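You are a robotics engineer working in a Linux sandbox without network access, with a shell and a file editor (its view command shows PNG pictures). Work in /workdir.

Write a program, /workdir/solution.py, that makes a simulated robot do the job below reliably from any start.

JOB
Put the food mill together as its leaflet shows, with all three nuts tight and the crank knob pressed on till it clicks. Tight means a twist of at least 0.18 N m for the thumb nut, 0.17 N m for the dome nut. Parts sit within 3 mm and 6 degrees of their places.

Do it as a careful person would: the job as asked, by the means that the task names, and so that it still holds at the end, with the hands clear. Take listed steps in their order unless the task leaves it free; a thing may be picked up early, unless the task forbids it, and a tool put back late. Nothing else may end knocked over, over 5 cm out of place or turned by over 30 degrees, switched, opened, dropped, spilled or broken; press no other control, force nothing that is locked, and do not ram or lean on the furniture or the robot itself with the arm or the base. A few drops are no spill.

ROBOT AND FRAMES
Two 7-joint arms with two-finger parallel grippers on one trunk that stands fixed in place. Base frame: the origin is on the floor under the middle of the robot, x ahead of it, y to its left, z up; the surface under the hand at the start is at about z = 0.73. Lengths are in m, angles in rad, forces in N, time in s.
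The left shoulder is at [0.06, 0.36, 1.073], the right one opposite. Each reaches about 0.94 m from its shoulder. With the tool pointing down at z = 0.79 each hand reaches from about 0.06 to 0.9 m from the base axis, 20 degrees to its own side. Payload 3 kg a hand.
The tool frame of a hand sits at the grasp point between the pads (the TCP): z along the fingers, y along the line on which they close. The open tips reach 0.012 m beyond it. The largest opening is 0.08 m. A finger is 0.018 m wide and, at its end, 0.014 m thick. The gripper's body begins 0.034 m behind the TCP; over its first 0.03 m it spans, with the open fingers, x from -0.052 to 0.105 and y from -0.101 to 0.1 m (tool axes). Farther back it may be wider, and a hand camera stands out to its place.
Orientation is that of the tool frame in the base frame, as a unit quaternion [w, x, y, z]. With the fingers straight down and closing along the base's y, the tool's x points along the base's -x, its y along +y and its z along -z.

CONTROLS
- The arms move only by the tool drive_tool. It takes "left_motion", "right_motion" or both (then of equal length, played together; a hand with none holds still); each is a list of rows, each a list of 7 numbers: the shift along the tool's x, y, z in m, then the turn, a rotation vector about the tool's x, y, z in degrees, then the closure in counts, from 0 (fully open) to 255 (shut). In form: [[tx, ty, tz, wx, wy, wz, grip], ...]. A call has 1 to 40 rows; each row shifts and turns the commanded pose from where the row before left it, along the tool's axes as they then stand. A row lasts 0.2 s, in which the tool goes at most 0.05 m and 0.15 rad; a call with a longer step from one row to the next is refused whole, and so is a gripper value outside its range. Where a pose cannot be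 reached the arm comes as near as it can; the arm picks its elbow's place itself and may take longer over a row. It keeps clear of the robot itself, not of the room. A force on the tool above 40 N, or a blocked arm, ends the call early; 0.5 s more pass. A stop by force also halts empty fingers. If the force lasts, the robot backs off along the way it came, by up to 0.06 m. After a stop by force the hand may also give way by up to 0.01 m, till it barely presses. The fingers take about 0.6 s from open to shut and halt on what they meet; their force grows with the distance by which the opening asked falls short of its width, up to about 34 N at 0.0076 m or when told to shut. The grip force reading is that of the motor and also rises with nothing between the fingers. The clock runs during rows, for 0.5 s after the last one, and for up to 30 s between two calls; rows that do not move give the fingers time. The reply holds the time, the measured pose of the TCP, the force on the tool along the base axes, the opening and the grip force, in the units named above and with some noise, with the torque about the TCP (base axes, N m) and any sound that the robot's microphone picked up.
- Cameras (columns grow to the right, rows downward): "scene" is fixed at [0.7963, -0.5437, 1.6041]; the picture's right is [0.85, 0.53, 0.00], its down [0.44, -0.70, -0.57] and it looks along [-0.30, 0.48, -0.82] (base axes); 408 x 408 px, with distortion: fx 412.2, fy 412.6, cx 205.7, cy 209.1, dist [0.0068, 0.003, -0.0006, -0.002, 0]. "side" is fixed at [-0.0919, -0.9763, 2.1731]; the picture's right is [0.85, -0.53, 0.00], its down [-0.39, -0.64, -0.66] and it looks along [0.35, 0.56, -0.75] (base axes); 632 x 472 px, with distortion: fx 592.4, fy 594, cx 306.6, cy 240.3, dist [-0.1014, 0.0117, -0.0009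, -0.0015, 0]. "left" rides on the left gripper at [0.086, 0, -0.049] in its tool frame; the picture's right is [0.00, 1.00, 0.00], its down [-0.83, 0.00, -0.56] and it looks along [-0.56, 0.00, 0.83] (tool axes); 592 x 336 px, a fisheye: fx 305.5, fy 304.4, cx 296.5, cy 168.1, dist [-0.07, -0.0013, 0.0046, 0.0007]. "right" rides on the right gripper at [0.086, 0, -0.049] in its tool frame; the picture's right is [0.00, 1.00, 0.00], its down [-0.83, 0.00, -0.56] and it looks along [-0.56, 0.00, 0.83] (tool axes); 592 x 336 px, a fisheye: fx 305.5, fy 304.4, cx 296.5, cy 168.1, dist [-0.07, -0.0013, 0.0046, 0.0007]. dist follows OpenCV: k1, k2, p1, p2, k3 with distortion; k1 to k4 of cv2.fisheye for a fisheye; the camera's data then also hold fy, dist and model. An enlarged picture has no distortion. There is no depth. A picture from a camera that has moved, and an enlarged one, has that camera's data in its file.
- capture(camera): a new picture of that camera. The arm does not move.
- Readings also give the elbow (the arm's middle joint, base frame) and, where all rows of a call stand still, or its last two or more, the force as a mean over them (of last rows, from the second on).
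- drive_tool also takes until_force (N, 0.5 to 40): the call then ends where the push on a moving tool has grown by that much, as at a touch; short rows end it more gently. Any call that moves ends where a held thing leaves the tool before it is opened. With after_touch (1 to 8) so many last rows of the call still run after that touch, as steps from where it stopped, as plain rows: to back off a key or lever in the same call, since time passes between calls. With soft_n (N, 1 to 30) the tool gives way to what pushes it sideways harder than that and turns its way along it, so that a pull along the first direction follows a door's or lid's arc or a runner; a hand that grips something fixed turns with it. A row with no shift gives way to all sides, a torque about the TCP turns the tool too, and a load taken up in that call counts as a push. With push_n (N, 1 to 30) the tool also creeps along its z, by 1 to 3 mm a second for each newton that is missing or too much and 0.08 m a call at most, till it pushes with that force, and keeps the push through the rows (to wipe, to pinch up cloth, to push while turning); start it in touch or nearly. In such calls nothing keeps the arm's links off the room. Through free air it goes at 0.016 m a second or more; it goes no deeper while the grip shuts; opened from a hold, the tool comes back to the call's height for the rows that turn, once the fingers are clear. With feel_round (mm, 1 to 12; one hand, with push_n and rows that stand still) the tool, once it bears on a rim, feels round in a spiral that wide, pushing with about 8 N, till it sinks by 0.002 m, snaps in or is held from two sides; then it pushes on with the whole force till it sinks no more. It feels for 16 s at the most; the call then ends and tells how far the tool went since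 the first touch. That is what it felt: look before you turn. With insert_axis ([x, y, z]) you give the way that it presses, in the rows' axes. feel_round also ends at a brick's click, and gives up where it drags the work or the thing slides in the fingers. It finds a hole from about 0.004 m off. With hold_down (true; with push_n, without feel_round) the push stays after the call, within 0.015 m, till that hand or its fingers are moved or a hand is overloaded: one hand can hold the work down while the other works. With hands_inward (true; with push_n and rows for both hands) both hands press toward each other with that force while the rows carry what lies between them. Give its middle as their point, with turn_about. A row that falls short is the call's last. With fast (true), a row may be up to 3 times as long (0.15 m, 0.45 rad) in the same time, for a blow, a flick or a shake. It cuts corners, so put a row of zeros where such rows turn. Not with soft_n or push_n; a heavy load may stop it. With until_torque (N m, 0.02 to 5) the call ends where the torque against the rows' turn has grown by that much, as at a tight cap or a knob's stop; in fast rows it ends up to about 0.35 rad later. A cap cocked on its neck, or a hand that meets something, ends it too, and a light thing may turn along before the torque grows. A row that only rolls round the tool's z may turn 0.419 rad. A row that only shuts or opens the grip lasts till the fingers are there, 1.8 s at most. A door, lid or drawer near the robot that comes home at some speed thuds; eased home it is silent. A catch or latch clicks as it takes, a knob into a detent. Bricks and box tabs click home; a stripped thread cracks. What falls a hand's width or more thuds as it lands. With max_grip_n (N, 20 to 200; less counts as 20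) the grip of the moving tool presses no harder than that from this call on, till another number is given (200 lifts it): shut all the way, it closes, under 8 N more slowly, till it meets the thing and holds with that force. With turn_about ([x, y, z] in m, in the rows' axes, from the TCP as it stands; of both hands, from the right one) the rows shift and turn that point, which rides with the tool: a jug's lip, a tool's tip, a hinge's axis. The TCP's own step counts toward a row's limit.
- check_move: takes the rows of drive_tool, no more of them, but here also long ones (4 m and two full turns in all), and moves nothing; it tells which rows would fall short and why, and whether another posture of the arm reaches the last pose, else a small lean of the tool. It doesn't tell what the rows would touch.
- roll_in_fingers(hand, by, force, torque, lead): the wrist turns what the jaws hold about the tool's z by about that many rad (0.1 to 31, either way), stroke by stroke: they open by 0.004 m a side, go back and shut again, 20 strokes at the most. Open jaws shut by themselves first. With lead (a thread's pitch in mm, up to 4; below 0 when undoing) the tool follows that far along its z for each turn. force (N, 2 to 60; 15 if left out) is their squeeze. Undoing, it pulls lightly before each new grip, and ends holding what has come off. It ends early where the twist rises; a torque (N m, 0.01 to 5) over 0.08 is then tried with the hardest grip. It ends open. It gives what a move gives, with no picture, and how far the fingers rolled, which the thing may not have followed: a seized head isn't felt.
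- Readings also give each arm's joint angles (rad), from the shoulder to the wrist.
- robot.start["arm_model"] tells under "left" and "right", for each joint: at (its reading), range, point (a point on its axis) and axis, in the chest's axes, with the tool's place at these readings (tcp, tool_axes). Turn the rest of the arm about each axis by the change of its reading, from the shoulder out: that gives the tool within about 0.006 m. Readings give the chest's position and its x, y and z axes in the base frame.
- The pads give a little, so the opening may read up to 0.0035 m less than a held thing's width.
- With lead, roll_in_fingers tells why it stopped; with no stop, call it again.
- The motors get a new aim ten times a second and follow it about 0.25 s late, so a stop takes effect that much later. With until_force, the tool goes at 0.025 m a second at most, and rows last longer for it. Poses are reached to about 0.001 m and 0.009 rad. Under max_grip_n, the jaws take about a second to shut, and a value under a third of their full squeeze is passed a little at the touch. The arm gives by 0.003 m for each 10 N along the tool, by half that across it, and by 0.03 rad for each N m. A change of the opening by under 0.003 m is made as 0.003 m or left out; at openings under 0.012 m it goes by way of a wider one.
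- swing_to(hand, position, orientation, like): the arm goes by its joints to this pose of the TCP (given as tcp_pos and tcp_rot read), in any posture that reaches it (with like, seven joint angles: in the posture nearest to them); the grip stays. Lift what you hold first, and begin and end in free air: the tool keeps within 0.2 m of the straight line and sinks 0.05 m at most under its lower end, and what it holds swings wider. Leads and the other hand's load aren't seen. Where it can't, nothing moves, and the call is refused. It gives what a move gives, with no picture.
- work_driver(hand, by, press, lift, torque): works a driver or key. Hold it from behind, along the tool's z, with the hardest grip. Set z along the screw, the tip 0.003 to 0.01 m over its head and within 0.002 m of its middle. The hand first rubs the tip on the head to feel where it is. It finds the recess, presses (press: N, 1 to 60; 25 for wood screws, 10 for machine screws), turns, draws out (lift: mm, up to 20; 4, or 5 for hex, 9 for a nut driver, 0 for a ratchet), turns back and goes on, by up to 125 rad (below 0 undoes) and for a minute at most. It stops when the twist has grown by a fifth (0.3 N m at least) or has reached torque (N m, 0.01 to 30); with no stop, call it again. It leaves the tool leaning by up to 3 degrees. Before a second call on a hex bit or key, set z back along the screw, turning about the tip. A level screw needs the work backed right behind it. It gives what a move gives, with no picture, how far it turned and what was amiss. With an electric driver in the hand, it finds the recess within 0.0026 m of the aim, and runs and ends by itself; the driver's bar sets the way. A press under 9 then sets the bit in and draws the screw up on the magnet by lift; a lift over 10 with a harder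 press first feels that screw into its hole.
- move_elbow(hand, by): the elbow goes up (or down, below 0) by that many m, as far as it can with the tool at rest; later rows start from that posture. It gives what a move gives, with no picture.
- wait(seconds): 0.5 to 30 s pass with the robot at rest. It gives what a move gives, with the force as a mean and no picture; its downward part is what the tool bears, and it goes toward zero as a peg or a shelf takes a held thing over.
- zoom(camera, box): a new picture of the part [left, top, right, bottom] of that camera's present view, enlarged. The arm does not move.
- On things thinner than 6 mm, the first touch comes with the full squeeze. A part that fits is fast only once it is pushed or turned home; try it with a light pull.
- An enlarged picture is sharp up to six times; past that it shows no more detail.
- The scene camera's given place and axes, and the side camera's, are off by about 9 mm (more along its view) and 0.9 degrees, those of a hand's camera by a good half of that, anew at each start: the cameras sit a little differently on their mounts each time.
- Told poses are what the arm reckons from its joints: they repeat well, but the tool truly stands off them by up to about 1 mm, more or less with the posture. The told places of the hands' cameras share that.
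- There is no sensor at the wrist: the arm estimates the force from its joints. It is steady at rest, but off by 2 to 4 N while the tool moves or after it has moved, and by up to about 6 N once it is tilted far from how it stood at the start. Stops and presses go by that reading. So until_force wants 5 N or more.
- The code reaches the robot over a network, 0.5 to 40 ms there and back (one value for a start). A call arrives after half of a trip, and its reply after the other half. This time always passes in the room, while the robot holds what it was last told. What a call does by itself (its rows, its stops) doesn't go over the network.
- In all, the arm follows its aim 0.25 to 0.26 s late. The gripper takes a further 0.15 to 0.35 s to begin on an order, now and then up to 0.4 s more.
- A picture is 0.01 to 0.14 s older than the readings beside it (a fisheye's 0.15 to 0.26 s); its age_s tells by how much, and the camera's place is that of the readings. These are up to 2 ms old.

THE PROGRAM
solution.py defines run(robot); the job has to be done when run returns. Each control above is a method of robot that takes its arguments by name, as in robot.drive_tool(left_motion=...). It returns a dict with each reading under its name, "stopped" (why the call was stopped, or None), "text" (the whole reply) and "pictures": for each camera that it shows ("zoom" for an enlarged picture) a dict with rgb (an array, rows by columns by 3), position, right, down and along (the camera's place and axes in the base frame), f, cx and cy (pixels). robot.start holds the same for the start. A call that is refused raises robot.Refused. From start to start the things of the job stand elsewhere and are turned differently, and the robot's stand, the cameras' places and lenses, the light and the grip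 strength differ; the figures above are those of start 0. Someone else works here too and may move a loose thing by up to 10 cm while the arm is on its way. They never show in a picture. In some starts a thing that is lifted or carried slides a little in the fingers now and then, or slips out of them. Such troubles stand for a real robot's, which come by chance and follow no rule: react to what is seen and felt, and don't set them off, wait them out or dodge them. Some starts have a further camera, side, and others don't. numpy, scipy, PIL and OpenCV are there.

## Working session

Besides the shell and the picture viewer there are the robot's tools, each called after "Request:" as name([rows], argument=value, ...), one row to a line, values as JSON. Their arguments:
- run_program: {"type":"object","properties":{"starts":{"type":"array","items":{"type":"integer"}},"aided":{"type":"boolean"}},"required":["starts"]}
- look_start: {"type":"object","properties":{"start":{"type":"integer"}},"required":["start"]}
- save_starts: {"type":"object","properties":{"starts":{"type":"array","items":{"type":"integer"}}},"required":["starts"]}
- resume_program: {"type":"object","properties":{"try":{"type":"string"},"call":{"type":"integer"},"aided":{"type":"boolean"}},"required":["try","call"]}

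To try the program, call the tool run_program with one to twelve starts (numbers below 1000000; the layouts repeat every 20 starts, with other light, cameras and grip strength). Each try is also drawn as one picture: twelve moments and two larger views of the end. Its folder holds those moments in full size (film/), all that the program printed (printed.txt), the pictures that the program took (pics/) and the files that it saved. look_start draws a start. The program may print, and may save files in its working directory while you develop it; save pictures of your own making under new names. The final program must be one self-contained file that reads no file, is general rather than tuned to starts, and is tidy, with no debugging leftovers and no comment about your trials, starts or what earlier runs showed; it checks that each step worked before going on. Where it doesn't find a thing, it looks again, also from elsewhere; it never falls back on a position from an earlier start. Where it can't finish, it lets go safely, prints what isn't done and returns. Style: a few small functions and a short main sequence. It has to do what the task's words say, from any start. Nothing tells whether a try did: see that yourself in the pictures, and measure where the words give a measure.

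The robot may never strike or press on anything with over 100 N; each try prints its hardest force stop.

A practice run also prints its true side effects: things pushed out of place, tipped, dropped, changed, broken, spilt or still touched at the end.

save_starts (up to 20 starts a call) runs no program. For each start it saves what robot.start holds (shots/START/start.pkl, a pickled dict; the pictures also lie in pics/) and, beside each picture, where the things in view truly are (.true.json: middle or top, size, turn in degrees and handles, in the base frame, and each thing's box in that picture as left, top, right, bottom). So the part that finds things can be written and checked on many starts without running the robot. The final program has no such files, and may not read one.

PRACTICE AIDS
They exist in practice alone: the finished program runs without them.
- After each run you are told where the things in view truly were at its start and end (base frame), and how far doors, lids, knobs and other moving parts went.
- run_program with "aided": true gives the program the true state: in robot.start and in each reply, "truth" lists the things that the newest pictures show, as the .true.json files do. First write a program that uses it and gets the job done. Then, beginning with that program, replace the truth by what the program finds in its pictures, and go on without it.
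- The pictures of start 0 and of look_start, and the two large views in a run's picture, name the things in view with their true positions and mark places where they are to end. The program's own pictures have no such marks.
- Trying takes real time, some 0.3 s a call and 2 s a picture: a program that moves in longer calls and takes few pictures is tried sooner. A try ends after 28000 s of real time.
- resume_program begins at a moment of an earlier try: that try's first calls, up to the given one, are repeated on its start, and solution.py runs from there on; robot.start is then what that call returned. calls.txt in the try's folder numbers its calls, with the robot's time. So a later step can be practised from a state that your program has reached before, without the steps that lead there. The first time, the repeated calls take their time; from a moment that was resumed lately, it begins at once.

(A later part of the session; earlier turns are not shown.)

View /workdir/v/map.png

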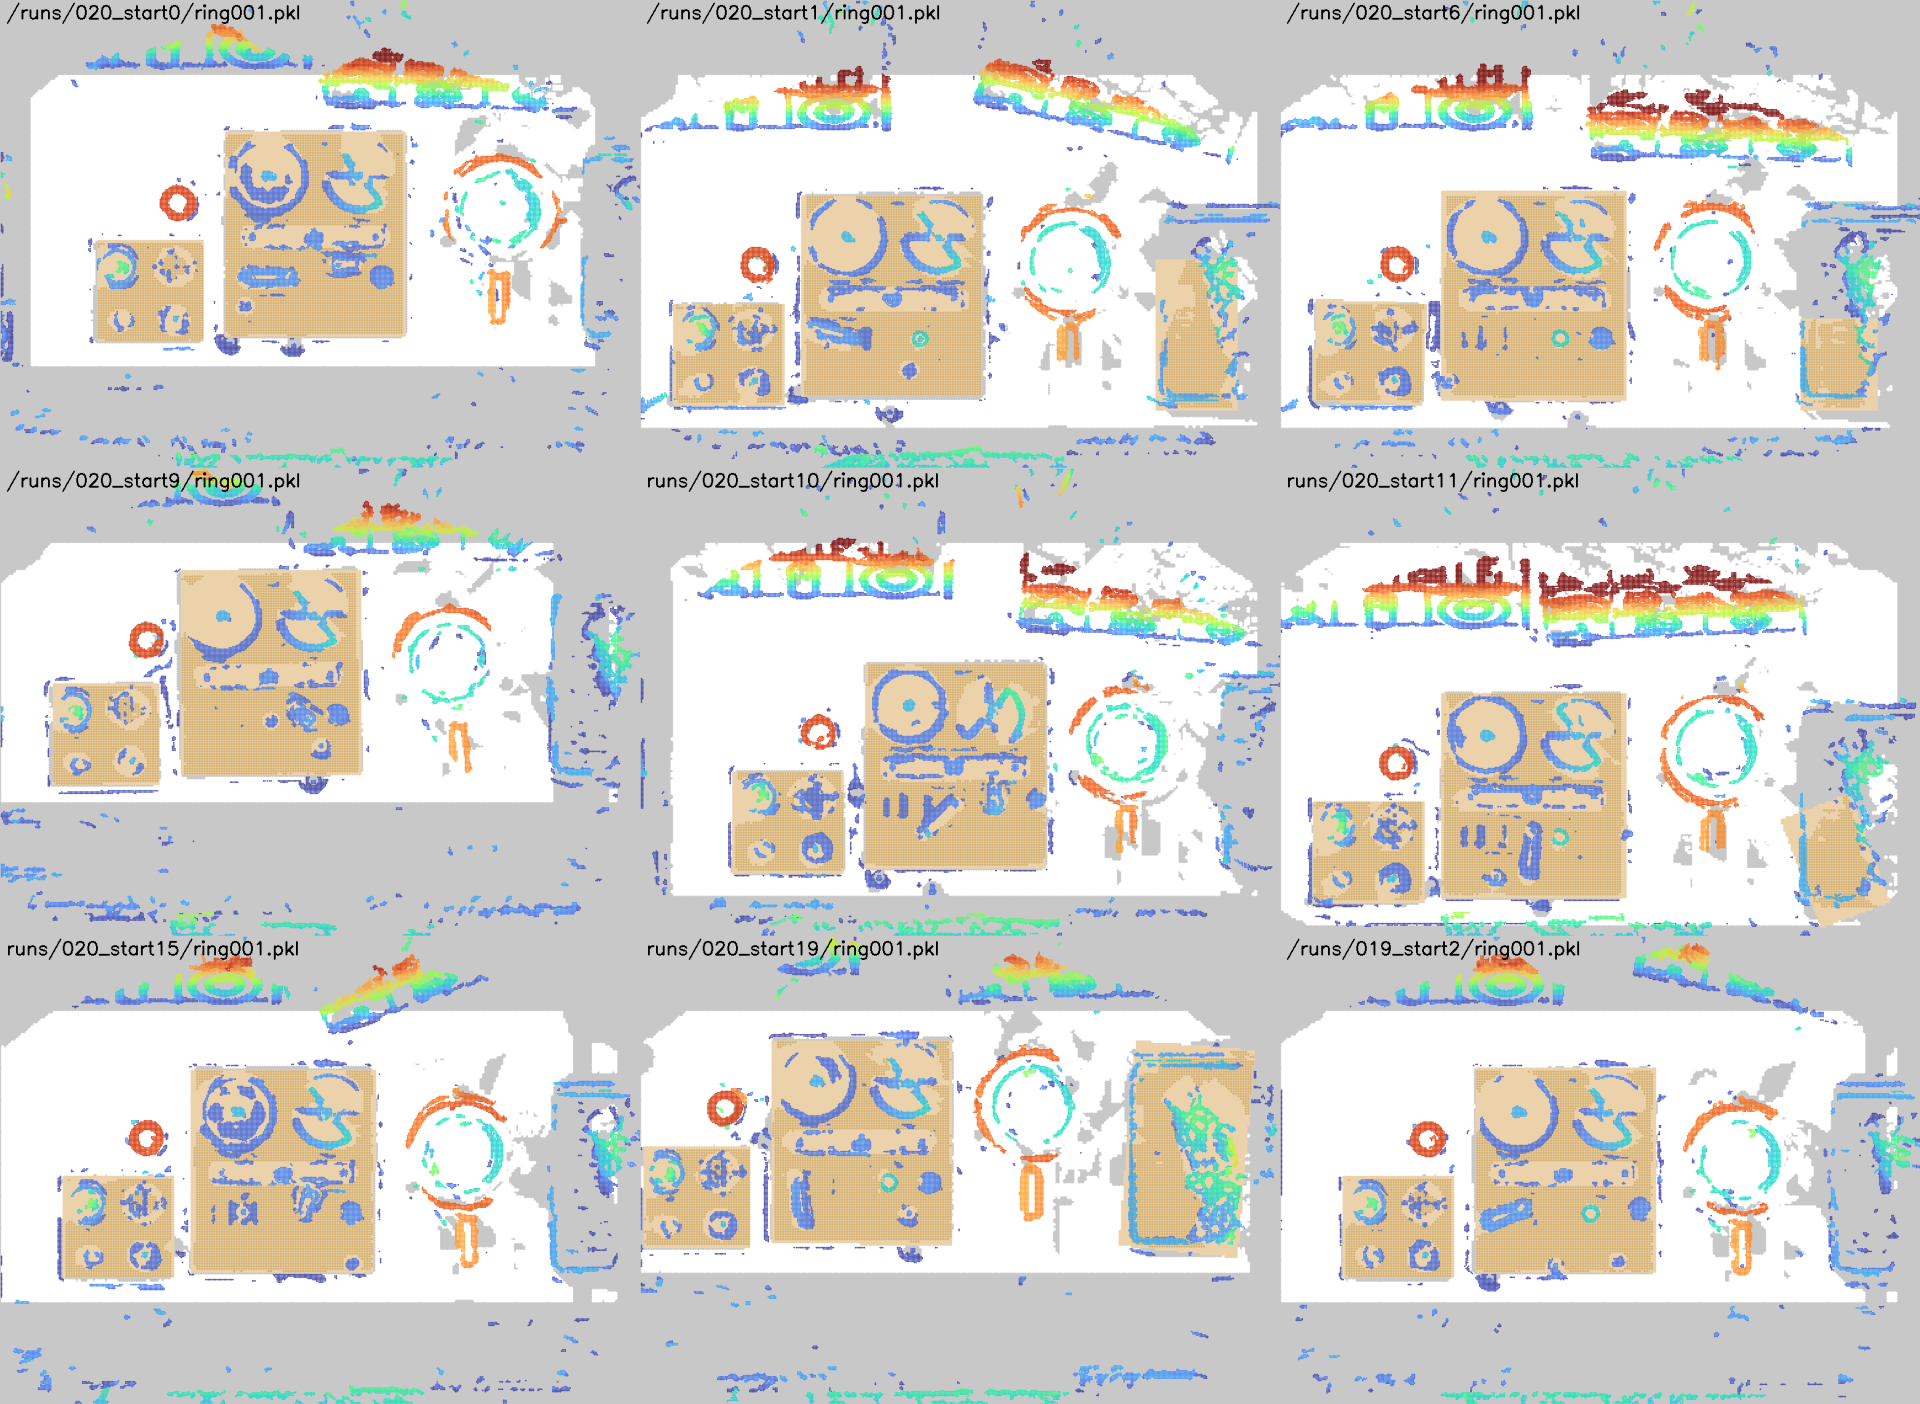

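```bash
cd /workdir && ls && wc -l src/*.py dev/hooks.py && cat build.sh && cat src/a_geometry.py src/b_parts.py
```

```text
build.sh
dev
pics
runs
shots
solution.py
src
start0
v
  150 src/a_geometry.py
   96 src/b_parts.py
  154 src/c_vision.py
  196 src/d_hand.py
  142 src/e_survey.py
  192 src/f_bench.py
  229 src/g_handling.py
  146 src/h_steps.py
   44 dev/hooks.py
 1349 total
#!/bin/bash
cd /workdir && cat src/*.py dev/hooks.py > solution.py && python -m pyflakes solution.py 2>/dev/null; python -c "
import ast;ast.parse(open('/workdir/solution.py').read())"
"""Assembles the food mill in the order of its leaflet.

Every part is found by fitting the edges of its model to pictures of the hand cameras.
Lengths are in mm, angles in degrees, and poses are 4 x 4 matrices in the base frame.
"""
import itertools
from contextlib import suppress
from dataclasses import dataclass, replace
from functools import cached_property, reduce

import cv2
import numpy as np
from scipy import ndimage
from scipy.spatial import cKDTree
from scipy.spatial.transform import Rotation


class Trouble(Exception):
    """A step did not work."""


# ---------------------------------------------------------------- poses

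def shift(x=0.0, y=0.0, z=0.0):
    pose = np.eye(4)
    pose[:3, 3] = x, y, z
    return pose


def turn(x=0.0, y=0.0, z=0.0):
    """The turn by a rotation vector."""
    pose = np.eye(4)
    pose[:3, :3] = Rotation.from_rotvec([x, y, z], degrees=True).as_matrix()
    return pose


def rotvec(pose):
    return Rotation.from_matrix(pose[:3, :3]).as_rotvec(degrees=True)


def placed(pose, place):
    """The same orientation at another place."""
    pose = pose.copy()
    pose[:3, 3] = place
    return pose


def moved(pose, points):
    return np.asarray(points) @ pose[:3, :3].T + pose[:3, 3]


def apart(pose, other):
    return norm(pose[:3, 3] - other[:3, 3])


def unit(vectors):
    return vectors / (np.linalg.norm(vectors, axis=-1, keepdims=True) + 1e-12)


def angle(a, b):
    return np.degrees(np.arccos(np.clip(np.dot(a, b), -1, 1)))


def tipping(a, b):
    """The least turn from one direction to another."""
    return turn(*unit(np.cross(a, b)) * angle(a, b))


def grid(*axes):
    return np.stack(np.meshgrid(*axes, indexing='ij'), -1).reshape(-1, len(axes)).astype(float)


inv, norm = np.linalg.inv, np.linalg.norm
UP = np.array([0.0, 0.0, 1.0])
DOWN = turn(y=180)


# ---------------------------------------------------------------- models

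def sheet(net):
    """The triangles of a net of points."""
    a, b, c, d = net[:-1, :-1], net[1:, :-1], net[1:, 1:], net[:-1, 1:]
    faces = np.concatenate([np.stack(corners, 2).reshape(-1, 3, 3) for corners in ((a, b, c), (a, c, d))])
    return faces[norm(np.cross(faces[:, 1] - faces[:, 0], faces[:, 2] - faces[:, 0]), axis=1) > 1e-6]


def loft(outline, profile, x=0.0, y=0.0):
    """A closed outline, scaled and raised by each (scale, height) of the profile."""
    ring = np.array([*outline, outline[0]], float)
    return sheet(np.array([np.c_[ring * scale + (x, y), np.full(len(ring), z)] for scale, z in profile]))


def lathe(profile, x=0.0, y=0.0, sides=32):
    around = (np.arange(sides) + 0.5) * 2 * np.pi / sides
    return loft(np.c_[np.cos(around), np.sin(around)] * (1 + 3.3 / sides ** 2), profile, x, y)


def prism(outline, low, high, x=0.0, y=0.0):
    return loft(outline, [(0, low), (1, low), (1, high), (0, high)], x, y)


def block(x0, x1, y0, y1, z0, z1):
    corners = np.array([(-1, -1), (1, -1), (1, 1), (-1, 1)]) * ((x1 - x0) / 2, (y1 - y0) / 2)
    return prism(corners, z0, z1, (x0 + x1) / 2, (y0 + y1) / 2)


class Shape:
    """A model: its triangles, and points along every edge that can show in a picture."""

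    def __init__(self, *solids, wires=(), spacing=2.0):
        self.faces = np.concatenate([np.zeros((0, 3, 3)), *solids])
        edges = {(tuple(a), tuple(b)): [] for a, b in wires}
        for face in self.faces.round(5).tolist():
            for a, b, c in (face, face[1:] + face[:1], face[2:] + face[:2]):
                edges.setdefault(tuple(sorted((tuple(a), tuple(b)))), []).append(c)
        rows = []
        for (a, b), tips in edges.items():
            a, b = np.array(a), np.array(b)
            along, length = unit(b - a), norm(b - a)
            wings = np.array((tips * 2)[:2] if tips else [a, a]) - a
            wings = unit(wings - np.outer(wings @ along, along))
            bend = 180 - angle(*wings)
            count = max(1, round(length / spacing)) * (bend > 1)
            rows += [(a + (b - a) * (i + 0.5) / count, along, wings, bend > 38, length / count) for i in range(count)]
        self.points, self.tangents, self.wings, self.sharp, self.lengths = map(np.array, zip(*rows))
        self.radius = norm(self.points, axis=1).max()

    def edges(self, pose, eye, screens=()):
        """The creases and outlines that the eye sees: points, directions and lengths."""
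        local = moved(inv(pose), eye)
        sides = np.einsum('ij,ikj->ik', np.cross(self.tangents, self.points - local), self.wings)
        shown = np.flatnonzero(self.sharp | (sides[:, 0] * sides[:, 1] > 0))
        points = moved(pose, self.points[shown])
        seen = ~hidden(points, eye, np.concatenate([moved(pose, self.faces), *screens]))
        return points[seen], self.tangents[shown[seen]] @ pose[:3, :3].T, self.lengths[shown[seen]]


def hidden(points, eye, faces):
    """Which points lie behind one of the triangles."""
    faces = faces - eye
    planes = np.cross(faces, np.roll(faces, -1, axis=1))
    volume = np.einsum('ij,ij->i', planes[:, 0], faces[:, 2])
    usable = np.abs(volume) > 1e-3
    a, b, c = (planes[usable] / volume[usable, None, None]).transpose(1, 0, 2)
    rays = points - eye
    rays -= 0.4 * unit(rays)
    u, v, w = rays @ a.T, rays @ b.T, rays @ c.T
    return ((u >= 0) & (v >= 0) & (w >= 0) & (u + v + w > 1)).any(axis=1)


# ---------------------------------------------------------------- the parts of the mill

def pin(radius, low, high, x=0.0, y=0.0):
    return lathe([(radius, low), (radius, high - 1.1), (radius - 1, high), (0, high)], x, y, 16)


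def blade(start):
    return sheet(np.array([[moved(turn(z=start + 130.5 * part), point)
                            for point in ((12, 0, -31), (55.9, 0, 29.5 * part - 47.2))]
                           for part in np.linspace(0, 1, 25)]))


def crank_outline():
    corners = [(38.8, 2.6), (-38.5, 5.3), (-38.5, -5.3), (38.8, -2.6)]
    return [moved(shift(*corner) @ turn(z=90 * k + step), (5.6, 0, 0))[:2]
            for k, corner in enumerate(corners) for step in np.linspace(0, 90, 5)]


def leaning(*tilts, step=20):
    """Orientations of a round part with its axis at those tilts."""
    return [turn(z=way) @ turn(y=tilt) for tilt in tilts
            for way in np.linspace(0, 360, max(1, round(360 / step * np.sin(np.radians(tilt)))), endpoint=False)]


def spun(step, span=360, tilts=((0, 0),)):
    """Orientations of a part that is not round, tilted about its own x and y."""
    return [turn(z=yaw) @ turn(*tilt) for tilt in tilts for yaw in np.arange(0, span, step)]


SQUARE = [(1, 1), (-1, 1), (-1, -1), (1, -1)]
LUGS = [block(-13.3, 13.3, side * 100.6 - 11.9, side * 100.6 + 11.9, 120, 123) for side in (-1, 1)]
STUDS = [pin(2.95, 123, 139, y=side * 100) for side in (-1, 1)]
HOPPER = Shape(lathe([(51.7, 46), (51.7, 48.3), (60.9, 48.3), (88.7, 120), (91.9, 120), (63.3, 46), (51.7, 46)], sides=64),
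               block(-178.5, -105.5, -11, 11, 105.4, 115.2), *LUGS, *STUDS, spacing=3)
DISC = Shape(lathe([(0, -2.5), (59.9, -2.5), (59.9, 0), (0, 0)], sides=64),
             lathe([(8.8, 0), (8.8, 15.9), (4.8, 15.9), (3.5, 14.7), (3.5, 2)]))
ROTOR = Shape(blade(0.5), blade(180.5), block(-3.9, 3.9, -3.9, 3.9, 36, 45.9), pin(2.95, 45.9, 55),
              lathe([(0, -50), (3.2, -50), (3.2, -35), (12.3, -35), (12.3, -26.3), (6, -26.3), (6, 36), (0, 36)]))
BAR = Shape(block(-112.7, 112.7, -13.7, 13.7, -5.9, 0),
            *[lathe([(radius, -5.9), (radius, 0)], x) for radius, x in ((3.8, -100), (9.45, 0), (3.8, 100))], spacing=3)
BARRED_HOPPER = Shape(HOPPER.faces, moved(shift(z=129) @ turn(z=90), BAR.faces), spacing=3)
BUSH = Shape(lathe([(6.4, 7.5), (12.45, 7.5), (12.45, -1), (9, -1), (9, -6.5), (8, -7.5), (6.4, -7.5), (6.4, 7.5)]))
THUMB_NUT = Shape(lathe([(3.3, 7.5), (12.7, 7.5), (12.7, -3.4), (7, -3.4), (7, -7.4), (3.3, -7.4), (3.3, 7.5)]))
CRANK = Shape(prism(crank_outline(), -9.9, 0), loft(SQUARE, [(4.27, -9.9), (4.27, 0)], -33), pin(4, 0, 20, 34.8))
DOME_NUT = Shape(lathe([(3.3, 2), (3.3, -8.5), (12.1, -8.5), (12.1, 2.2), (11.2, 2.3), (9.4, 5.6), (5.6, 7.6), (0, 8.4)]))
KNOB = Shape(lathe([(0, -1), (4.25, -1), (4.25, -21), (10.9, -21), (10.9, -0.5), (13.9, 7.2), (13.8, 16),
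                    (12.6, 18.5), (9.4, 20.6), (0, 20.6)]))
TABLE, BOARD = 730.0, 740.0


@dataclass(eq=False)
class Part:
    """A part and how it is handled."""
    name: str
    shape: Shape
    tint: str
    rests: list  # the orientations that it may lie in
    seat: np.ndarray  # its pose in the hopper's frame
    host: 'Part' = None  # the part that it sits on
    holds: list = ()  # where the pads may take it to fit it, and how wide it is there
    entry: float = 0  # how far over its seat it first meets the mill
    proud: float = 1.5  # how far over its seat it may stop when it is set on
    spare_holds: list = ()  # where else they may take it to lay it down anew
    fold: int = 12  # in how many ways it fits its seat
    skew: int = 0  # how far the hand may lean against it while fitting it
    topples: int = 40  # the tilt beyond which it does not fall back on its foot
    sweep: int = 180  # the step of yaw in which it is first looked for
    floors: tuple = (TABLE, BOARD + 8)  # the range of heights that its lowest edge may have

    @property
    def round(self):
        return self.fold > 2


def holds(width, x, z, step=15):
    return [(shift(x, 0, z) @ turn(z=way), width) for way in range(0, 360, step)]


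TUMBLED = leaning(*range(0, 181, 18))
hopper = Part('hopper', HOPPER, 'grey', spun(4), np.eye(4), fold=1, floors=(TABLE + 46,))
sieve_disc = Part('sieve disc', DISC, 'grey', leaning(0, 8), shift(z=51), hopper, holds(18, 0, 14), 70, skew=20)
paddle_rotor = Part('paddle rotor', ROTOR, 'grey', spun(8, 180, grid((0, -17, 17), (0, -17, 17))),
                    shift(z=102) @ turn(z=90), sieve_disc, holds(12, 0, 22), 15, fold=2, skew=20, sweep=20)
cross_bar = Part('cross bar', BAR, 'red', spun(3, 180), shift(z=129) @ turn(z=90), hopper,
                 holds(28, -30, -0.8, 180) + holds(28, 30, -0.8, 180), 34, fold=2, skew=10, sweep=4)
bearing_bush = Part('bearing bush', BUSH, 'white', TUMBLED, shift(z=130), hopper, holds(25, 0, 4.6), 34)
thumb_nuts = [Part('thumb nut', THUMB_NUT, 'black', TUMBLED, shift(0, y, 136.5), hopper, holds(25.5, 0, 1.5), 10, 7)
              for y in (100, -100)]
crank_arm = Part('crank arm', CRANK, 'grey', spun(8, 360, grid((0, -20, 20), (0, -14, 14, -28, 28))), shift(33, 0, 148),
                 paddle_rotor, holds(21, -27, -3.5, 180), 19, fold=1, sweep=10,
                 spare_holds=holds(19, -5, -3.5, 180) + holds(18, 15, -3.5, 180) + holds(8, 34.8, 9, 30))
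dome_nut = Part('dome nut', DOME_NUT, 'gold', TUMBLED, shift(z=156.5), paddle_rotor, holds(24.5, 0, -2.3), 9, 7)
crank_knob = Part('crank knob', KNOB, 'black', leaning(0, 65, 84, 105, 180, step=15), shift(67.8, 0, 169), crank_arm,
                  holds(28, 0, 11.5), 20, 3, topples=22)
```

```bash
cd /workdir && cat src/c_vision.py src/d_hand.py
```

```text
# ---------------------------------------------------------------- pictures

def sample(image, pixels):
    """The image's values at an array of (column, row) pairs; zero outside."""
    flat = pixels.reshape(-1, 2).astype(np.float32)
    padded = np.resize(flat, (len(flat) // 512 + 1, 512, 2))
    values = cv2.remap(image, padded, None, cv2.INTER_LINEAR)
    return values.reshape(-1, *image.shape[2:])[:len(flat)].reshape(pixels.shape[:-1] + image.shape[2:])


def edge_field(rgb):
    """For each pixel the edge through it: its doubled angle, with a length from 0 to 1."""
    image = cv2.GaussianBlur(np.sqrt(rgb.astype(np.float32) + 10), (0, 0), 1.0)
    gx, gy = (cv2.Sobel(image, -1, dx, 1 - dx, scale=1 / 8) for dx in (1, 0))
    strength = np.sqrt((gx ** 2 + gy ** 2).sum(2)) + 1e-6
    floor = 0.06 + 2 * np.percentile(strength, 30)
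    field = np.dstack([(gx ** 2 - gy ** 2).sum(2), (2 * gx * gy).sum(2)])
    return field / (strength * np.hypot(strength, floor + cv2.GaussianBlur(strength, (0, 0), 2.5)))[..., None]


def tint_mask(rgb, tint):
    """Where the picture has that colour, with the bench top taken as white."""
    balanced = cv2.GaussianBlur(rgb.astype(np.float32), (0, 0), 1) / np.percentile(rgb, 88, axis=(0, 1)) + 0.02
    r, g, b = balanced.transpose(2, 0, 1)
    grey, red, yellow = b > 0.78 * r, g < 0.68 * r, b < 0.63 * g
    masks = {'grey': grey, 'white': grey & (g > 0.5), 'black': grey & (g < 0.5), 'red': red & ~yellow,
             'gold': yellow & ~red, 'wood': ~(grey | red | yellow)}
    return masks[tint].astype(np.float32)


class View:
    """An enlarged picture, the pose of its camera, and what hides things in it."""

    def __init__(self, picture, camera, screens=()):
        self.rgb, self.camera, self.eye, self.screens = picture['rgb'], camera, camera[:3, 3], list(screens)
        self.focal, self.middle = picture['f'], np.array([picture['cx'], picture['cy']])
        self.fields = {0: edge_field(self.rgb)}

    def pixels(self, points):
        local = (points - self.eye) @ self.camera[:3, :3]
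        return local[..., :2] / np.maximum(local[..., 2:], 1) * self.focal + self.middle

    def scale(self, point):
        """Pixels for each mm at that point."""
        return self.focal / max(30, (point - self.eye) @ self.camera[:3, 2])

    @cached_property
    def clear(self):
        """The pixels that the hand and its load leave free."""
        mask = np.pad(np.ones(np.subtract(self.rgb.shape[:2], 2), np.float32), 1)
        faces = np.concatenate(self.screens)
        for face in self.pixels(faces[((faces - self.eye) @ self.camera[:3, 2] > 5).all(1)]):
            cv2.fillConvexPoly(mask, face.astype(np.int32), 0)
        return cv2.erode(mask, np.ones((9, 9)))

    def field(self, blur):
        """The edge field, widened to about so many pixels."""
        level = max(0, round(2 * np.log2(blur / 1.3)))
        if level not in self.fields:
            width = 2 ** (level / 2)
            wide = cv2.GaussianBlur(self.fields[0], (0, 0), 1.3 * np.sqrt(width ** 2 - 1)) * width
            self.fields[level] = wide / (1 + (wide ** 2).sum(2, keepdims=True) ** 2) ** 0.25
        return self.fields[level]

    def edges(self, shape, pose, screens=()):
        """The shape's edge points in the picture: places, normals in space, doubled angles, weights."""
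        points, tangents, lengths = shape.edges(pose, self.eye, [*self.screens, *screens])
        pixels = self.pixels(points)
        inside = ((pixels > 4) & (pixels < np.array(self.rgb.shape[1::-1]) - 5)).all(1)
        across = np.cross(tangents, unit(points - self.eye))
        x, y = unit((across @ self.camera[:3, :3])[:, :2]).T
        found = points, unit(across), np.c_[x * x - y * y, 2 * x * y], lengths * norm(across, axis=1)
        return [values[inside] for values in found]


# ---------------------------------------------------------------- fitting

LEVEL = (0, 0, 0.02, 9, 9, 0)


def nearest_edges(view, points, normals, angles, reach):
    """How far each point is from a picture edge that runs its way, and how clear that edge is."""
    scale = view.scale(points.mean(0))
    reach = max(reach, 2.5 / scale)
    steps = np.linspace(-reach, reach, 21)
    pixels = view.pixels(points[:, None] + normals[:, None] * steps[:, None])
    profile = np.einsum('ijk,ik->ij', sample(view.field(reach * scale / 6), pixels), angles)
    before, here, after = profile[:, :-2], profile[:, 1:-1], profile[:, 2:]
    peaks = ((here > before) & (here >= after)) * here.clip(0) * np.exp(-(steps[1:-1] / reach) ** 2)
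    best = np.arange(len(points)), peaks.argmax(1)
    bias = (before - after)[best] / np.minimum(2 * (before - 2 * here + after)[best], -1e-9)
    offsets = steps[1 + best[1]] + bias.clip(-0.5, 0.5) * reach / 10
    return offsets / reach, reach, (peaks[best] > 0) * ((here[best] - 0.1) / 0.4).clip(0, 1)


def refine(shape, pose, views, reach=3.0, finest=0.3, stiff=(0,) * 6, screens=()):
    """Pulls the shape onto the pictures' edges. Gives its pose and the share of its edges that are there.

    stiff holds the shifts along and the turns about the shape's own axes to their first values.
    Each picture may slip sideways a little, as the pose of its camera is not exact.
    """
    slack = [(50 / norm(view.eye - pose[:3, 3])) ** 2 if len(views) > 1 else 1e3 for view in views]
    springs = np.diag([*stiff, *np.repeat(slack, 3)])
    strayed = np.zeros(len(springs))
    for reach in [*np.geomspace(reach, finest, 7), finest, finest]:
        rows, matched, total = [], 0, 1e-9
        for view, slip, own in zip(views, strayed[6:].reshape(-1, 3), np.eye(len(views))):
            points, normals, angles, weights = view.edges(shape, shift(*slip) @ pose, screens)
            if len(points):
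                offsets, span, clear = nearest_edges(view, points, normals, angles, reach)
                local, arms = normals @ pose[:3, :3], moved(inv(pose), points - slip) / shape.radius
                rows.append(np.c_[local, np.cross(arms, local), np.kron(own, normals),
                                  offsets * span, np.full(len(points), span), clear * weights])
                matched, total = matched + (clear * (abs(offsets) < 0.6)) @ weights, total + weights.sum()
        if matched == 0:
            return pose, 0.0
        rows, step = np.concatenate(rows), 0 * strayed
        slopes, (gaps, spans, trust) = rows[:, :-3], rows[:, -3:].T
        for _ in range(4):
            weights = trust / total / (1 + (3 * (gaps - slopes @ step) / spans) ** 2) * spans.min() / spans
            step = np.linalg.solve(slopes.T * weights @ slopes + springs + 1e-5 * np.eye(len(step)),
                                   slopes.T * weights @ gaps - springs @ strayed)
        strayed += step
        pose = pose @ shift(*step[:3]) @ turn(*np.degrees(step[3:6] / shape.radius))
    return pose, matched / total


def search(shape, poses, views, offsets, blur, screens=()):
    """Slides each pose over the offsets. Gives the scores and the poses where they fit best, the best first."""
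    found = []
    for pose in poses:
        scores, total = np.zeros(len(offsets)), 1e-9
        for view in views:
            points, _, angles, weights = view.edges(shape, pose, screens)
            some = slice(None, None, len(points) // 80 + 1)
            field = view.field(blur * view.scale(pose[:3, 3]))
            values = sample(field, view.pixels(points[some] + offsets[:, None]))
            scores += values.reshape(len(offsets), -1) @ (angles * weights[:, None])[some].ravel()
            total += weights[some].sum()
        found.append((scores.max() / total, shift(*offsets[scores.argmax()]) @ pose))
    return sorted(found, key=lambda pair: -pair[0])


def cube(half, step):
    steps = np.arange(-half, half + 0.01, step)
    return grid(steps, steps, steps)


def best_fit(shape, poses, views, offsets, tries=6, **options):
    """The best pose among those near the given ones, and the share of its edges that are there."""
    found = search(shape, poses, views, offsets, 1.1, options.get('screens', ()))[:tries]
    return max((refine(shape, pose, views, 2.5, 0.5, **options) for _, pose in found), key=lambda fit: fit[1])


# ---------------------------------------------------------------- the hands

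CAMERA = shift(86, 0, -49) @ turn(y=-34.25) @ turn(z=90)
TRAVEL = 955.0
FINGER_EDGES = [((8.84, 9.43, -4.49), (8.74, 9.47, 9.20)), ((8.73, 8.05, -4.73), (-8.42, 7.99, -4.85)),
                ((-8.91, 8.71, -4.42), (-8.48, 0.59, -4.41)), ((7.62, 9.66, 11.88), (6.57, 0.66, 12.50)),
                ((9.15, 8.12, -5.21), (10.36, 17.74, -21.62)), ((-9.06, 8.20, -5.13), (-9.92, 15.02, -17.06)),
                ((8.88, 15.96, -5.21), (10.20, 23.90, -19.11)), ((8.78, 14.29, -4.64), (9.09, 14.00, 9.09)),
                ((-8.64, -0.01, -4.75), (-8.69, -0.06, 1.67))]


def hand_blocks(opening):
    """Boxes round the fingers, the body, the camera and the wrist, in the tool frame."""
    gap = opening / 2
    finger = [(-9, 9, gap, gap + 14.5, -5, 12), (-10.5, 10.5, gap + 8, gap + 21, -13, -5),
              (-10.5, 10.5, gap + 12, gap + 27, -34, -13)]
    mirrored = [(x0, x1, -y1, -y0, z0, z1) for x0, x1, y0, y1, z0, z1 in finger]
    return np.array(finger + mirrored + [(-21, 21, -101, 101, -105, -34), (-52, -21, -16, 16, -80, -44),
                                         (72, 106, -14, 14, -80, -43), (21, 80, -6, 6, -100, -62),
                                         (-48, 48, -48, 48, -220, -105)])


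def tool_pose(place, yaw, pitch=0.0):
    """Fingers down. At yaw 0 the camera is on the robot's side; a positive pitch raises it."""
    return shift(*place) @ turn(z=yaw) @ turn(y=pitch) @ DOWN


def viewpoint(point, yaw, pitch, distance):
    """The tool's pose that puts the point in the middle of the camera's picture."""
    tool = tool_pose((0, 0, 0), yaw, pitch)
    return placed(tool, point - moved(tool @ CAMERA, (0, 0, distance)))


def gaps(tool, opening, points, approach=0):
    """How far each point is from each box of the hand, as it comes along its fingers to that pose."""
    blocks, local = hand_blocks(opening)[:, None], moved(inv(tool), points)
    local = local[(local[:, 2] < 25) & (abs(local[:, :2]) < 120).all(1)]
    return norm(np.maximum(blocks[..., 0::2] - (0, 0, approach) - local, local - blocks[..., 1::2]).clip(0), axis=2)


class Hand:
    """One arm with its gripper and its camera."""

    def __init__(self, robot, side):
        self.robot, self.side, self.grip, self.mount = robot, side, 0, CAMERA
        self.sign = 1 if side == 'left' else -1
        self.shoulder = np.array([60, 360 * self.sign, 1073])
        self.home = tool_pose((330, 500 * self.sign, 1100), 0)
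        self.load, self.clicked = None, False
        self.read(robot.start)

    def read(self, reply):
        w, *xyz = reply[self.side + '_tcp_rot']
        self.pose = shift(*np.multiply(reply[self.side + '_tcp_pos'], 1000))
        self.pose[:3, :3] = Rotation.from_quat([*xyz, w]).as_matrix()
        self.opening, self.stopped = reply[self.side + '_opening'] * 1000, reply.get('stopped')
        self.clicked |= any(sound in str(reply.get('heard')) for sound in ('snap', 'click'))
        return reply

    def yaw_and_lean(self, pose):
        """A tool's orientation as a yaw within the wrist's range, followed by a lean."""
        lean, least = rotvec(tipping(-UP, pose[:3, 2])), -180 - 65 * self.sign
        return (rotvec(turn(*-lean) @ pose @ DOWN)[2] - least) % 360 + least, lean

    def rows(self, poses, stride, sweep):
        """The rows of drive_tool that lead through the poses."""
        path = [self.pose]
        for start, goal in zip([self.pose, *poses], poses):
            (yaw0, lean0), (yaw1, lean1) = self.yaw_and_lean(start), self.yaw_and_lean(goal)
            way = goal[:3, 3] - start[:3, 3]
            if abs(yaw1 - yaw0) > 350:
                yaw1 -= 360 * np.sign(yaw1 - yaw0)
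            count = int(max(norm(way) / stride, (abs(yaw1 - yaw0) + norm(lean1 - lean0)) / sweep)) + 1
            for part in np.arange(1, count + 1) / count:
                path.append(shift(*start[:3, 3] + part * way) @ turn(*lean0 + part * (lean1 - lean0))
                            @ turn(z=yaw0 + part * (yaw1 - yaw0)) @ DOWN)
        steps = [inv(a) @ b for a, b in zip(path, path[1:])]
        return [[*(step[:3, 3] / 1000).tolist(), *rotvec(step).tolist(), self.grip] for step in steps]

    def still(self, count):
        return [[0, 0, 0, 0, 0, 0, self.grip]] * count

    def drive(self, rows, **guards):
        for first in range(0, len(rows), 40):
            self.read(self.robot.drive_tool(**{self.side + '_motion': rows[first:first + 40]}, **guards))
            if self.stopped:
                note('stopped', self.side, self.pose, self.stopped[:90])
                if self.load and 'left the tool' in self.stopped:
                    raise Trouble(f'the {self.load.part.name} has slipped out of the fingers')
                return

    def move(self, *poses, stride=35.0, **guards):
        self.drive(self.rows(poses, stride, 8) + self.still(3), **guards)

    def feel(self, goal):
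        """Moves slowly, and stops at a touch."""
        self.move(goal, stride=2, until_force=7)

    def push(self, way, force, **options):
        self.drive(self.still(4), push_n=force, insert_axis=(way @ self.pose[:3, :3]).tolist(), **options)

    def open(self, width):
        self.grip = int(np.clip(255 * (1 - width / 80), 0, 255))
        self.drive(self.still(1))

    def roll(self, by, torque):
        """Screws a nut down by that many rad. Tells how far the fingers went."""
        reply = self.read(self.robot.roll_in_fingers(hand=self.side, by=by, force=15, torque=torque, lead=1))
        self.grip = int(255 * (1 - self.opening / 80))
        return reply['fingers rolled']

    def route(self, *goals, height=TRAVEL):
        """The way through the goals: each time up, across at the height or above, and down."""
        poses = []
        for start, goal in zip([self.pose, *goals], goals):
            poses += [shift(z=max(0, height - pose[2, 3])) @ pose for pose in (start, goal)] + [goal]
        return poses

    def travel(self, goal):
        hang = max(0, moved(self.load.held, self.load.part.shape.points)[:, 2].max() - 40) if self.load else 0
        self.move(*self.route(goal, height=TRAVEL + hang))
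        if not self.stopped and apart(self.pose, goal) > 5:
            self.move(goal)
        if self.stopped or apart(self.pose, goal) > 5:
            note('travel', self.side, self.pose, goal)
            raise Trouble(f'the {self.side} hand did not get where it was sent')

    def park(self):
        if apart(self.pose, self.home) > 20:
            self.travel(self.home)

    def stretch(self, pose):
        """How far the wrist is from the shoulder with the tool at that pose."""
        x, y, z = (self.shoulder - pose[:3, 3]) @ pose[:3, :3]
        return np.hypot(np.hypot(x, y) - 88, z + 210)

    def bearing(self, pose):
        x, y, _ = pose[:3, 3] - self.shoulder
        return np.degrees(np.arctan2(y, x))

    def reaches(self, *goals):
        if max(map(self.stretch, goals)) > 712:
            return False
        rows = self.rows(self.route(*goals), 400, 90)
        return 'would fall short' not in self.robot.check_move(**{self.side + '_motion': rows})['text']

    def awkward(self, tool):
        """A cost for poses near the ends of the arm's reach and of its wrist's range."""
        yaw = (self.bearing(tool) - self.yaw_and_lean(tool)[0]) * self.sign
        return abs(yaw - 10) / 40 + max(0, abs(yaw - 45) - 125) / 4 + max(0, self.stretch(tool) - 685) ** 2 / 50

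    def crowding(self, tool, opening, obstacles):
        """A cost for all that the hand and the wrist come too near to, at that pose and on the way in."""
        margins = np.array([3] * 6 + [10] * 5)[:, None]
        cost = ((1 - gaps(tool, opening, obstacles, 50) / margins).clip(0) ** 2).max(0).sum()
        backward = moved(tipping(-UP, tool[:3, 2]) @ turn(z=self.bearing(tool)), (-88, 0, 0))
        wrist = moved(tool, (0, 0, -210)) + backward
        corners = moved(tool, np.concatenate([grid(*box.reshape(3, 2)) for box in hand_blocks(opening)[6:]]))
        low = min(corners[:, 2].min(), wrist[2] - 65)
        return cost + (1 - norm(obstacles - wrist, axis=1) / 80).clip(0).sum() + 10 * max(0, TABLE + 5 - low)

    def zoom(self, column, row, half):
        half = int(np.clip(half, 45, 168))
        left = int(np.clip(column - half, 0, 592 - 2 * half))
        top = int(np.clip(row - half, 0, 336 - 2 * half))
        reply = self.robot.zoom(camera=self.side, box=[left, top, left + 2 * half, top + 2 * half])
        picture = reply['pictures']['zoom']
        left, _, right = np.linalg.svd(np.transpose([picture['right'], picture['down'], picture['along']]))
        self.pose[:3, :3] = left @ right @ CAMERA[:3, :3].T
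        return picture

    def look(self, point, radius):
        """An enlarged picture of what lies within the radius of the point."""
        local = moved(inv(self.pose @ self.mount), point)
        off = np.arctan2(norm(local[:2]), local[2])
        column, row = (296, 168) + 305 * off * (1 - 0.07 * off ** 2) * unit(local[:2])
        picture = self.zoom(column, row, 320 * np.arctan(radius / norm(local)))
        fingers = [block(*box + np.tile((-0.6, 0.6), 3)) for box in hand_blocks(self.opening)[:7]]
        screens = [moved(self.pose, np.concatenate(fingers))]
        if self.load and norm(point - self.pose[:3, 3]) > 40:
            screens.append(moved(self.pose @ self.load.held, self.load.part.shape.faces))
        return View(picture, self.pose @ self.mount, screens)

    def calibrate(self):
        """Finds how the camera sits on its mount, from the edges of the open fingers."""
        finger = np.array(FINGER_EDGES) + (0, self.opening / 2, 0)
        fingers = Shape(wires=[*finger, *finger * (1, -1, 1)], spacing=0.7)
        views = [View(self.zoom(296 + side * 145, 281, 55), CAMERA) for side in (-1, 1)]
        steps = np.arange(-14, 14.1, 1.5)
        guesses = [search(fingers, [np.eye(4)], views, grid(steps, steps, steps), blur)[0][1] for blur in (0.5, 0.8, 1.2)]
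        pose, share = max((refine(fingers, guess, views, 1.5, 0.15, (1e-7,) * 6) for guess in guesses),
                          key=lambda fit: fit[1])
        self.mount = inv(pose) @ CAMERA
        return share
```

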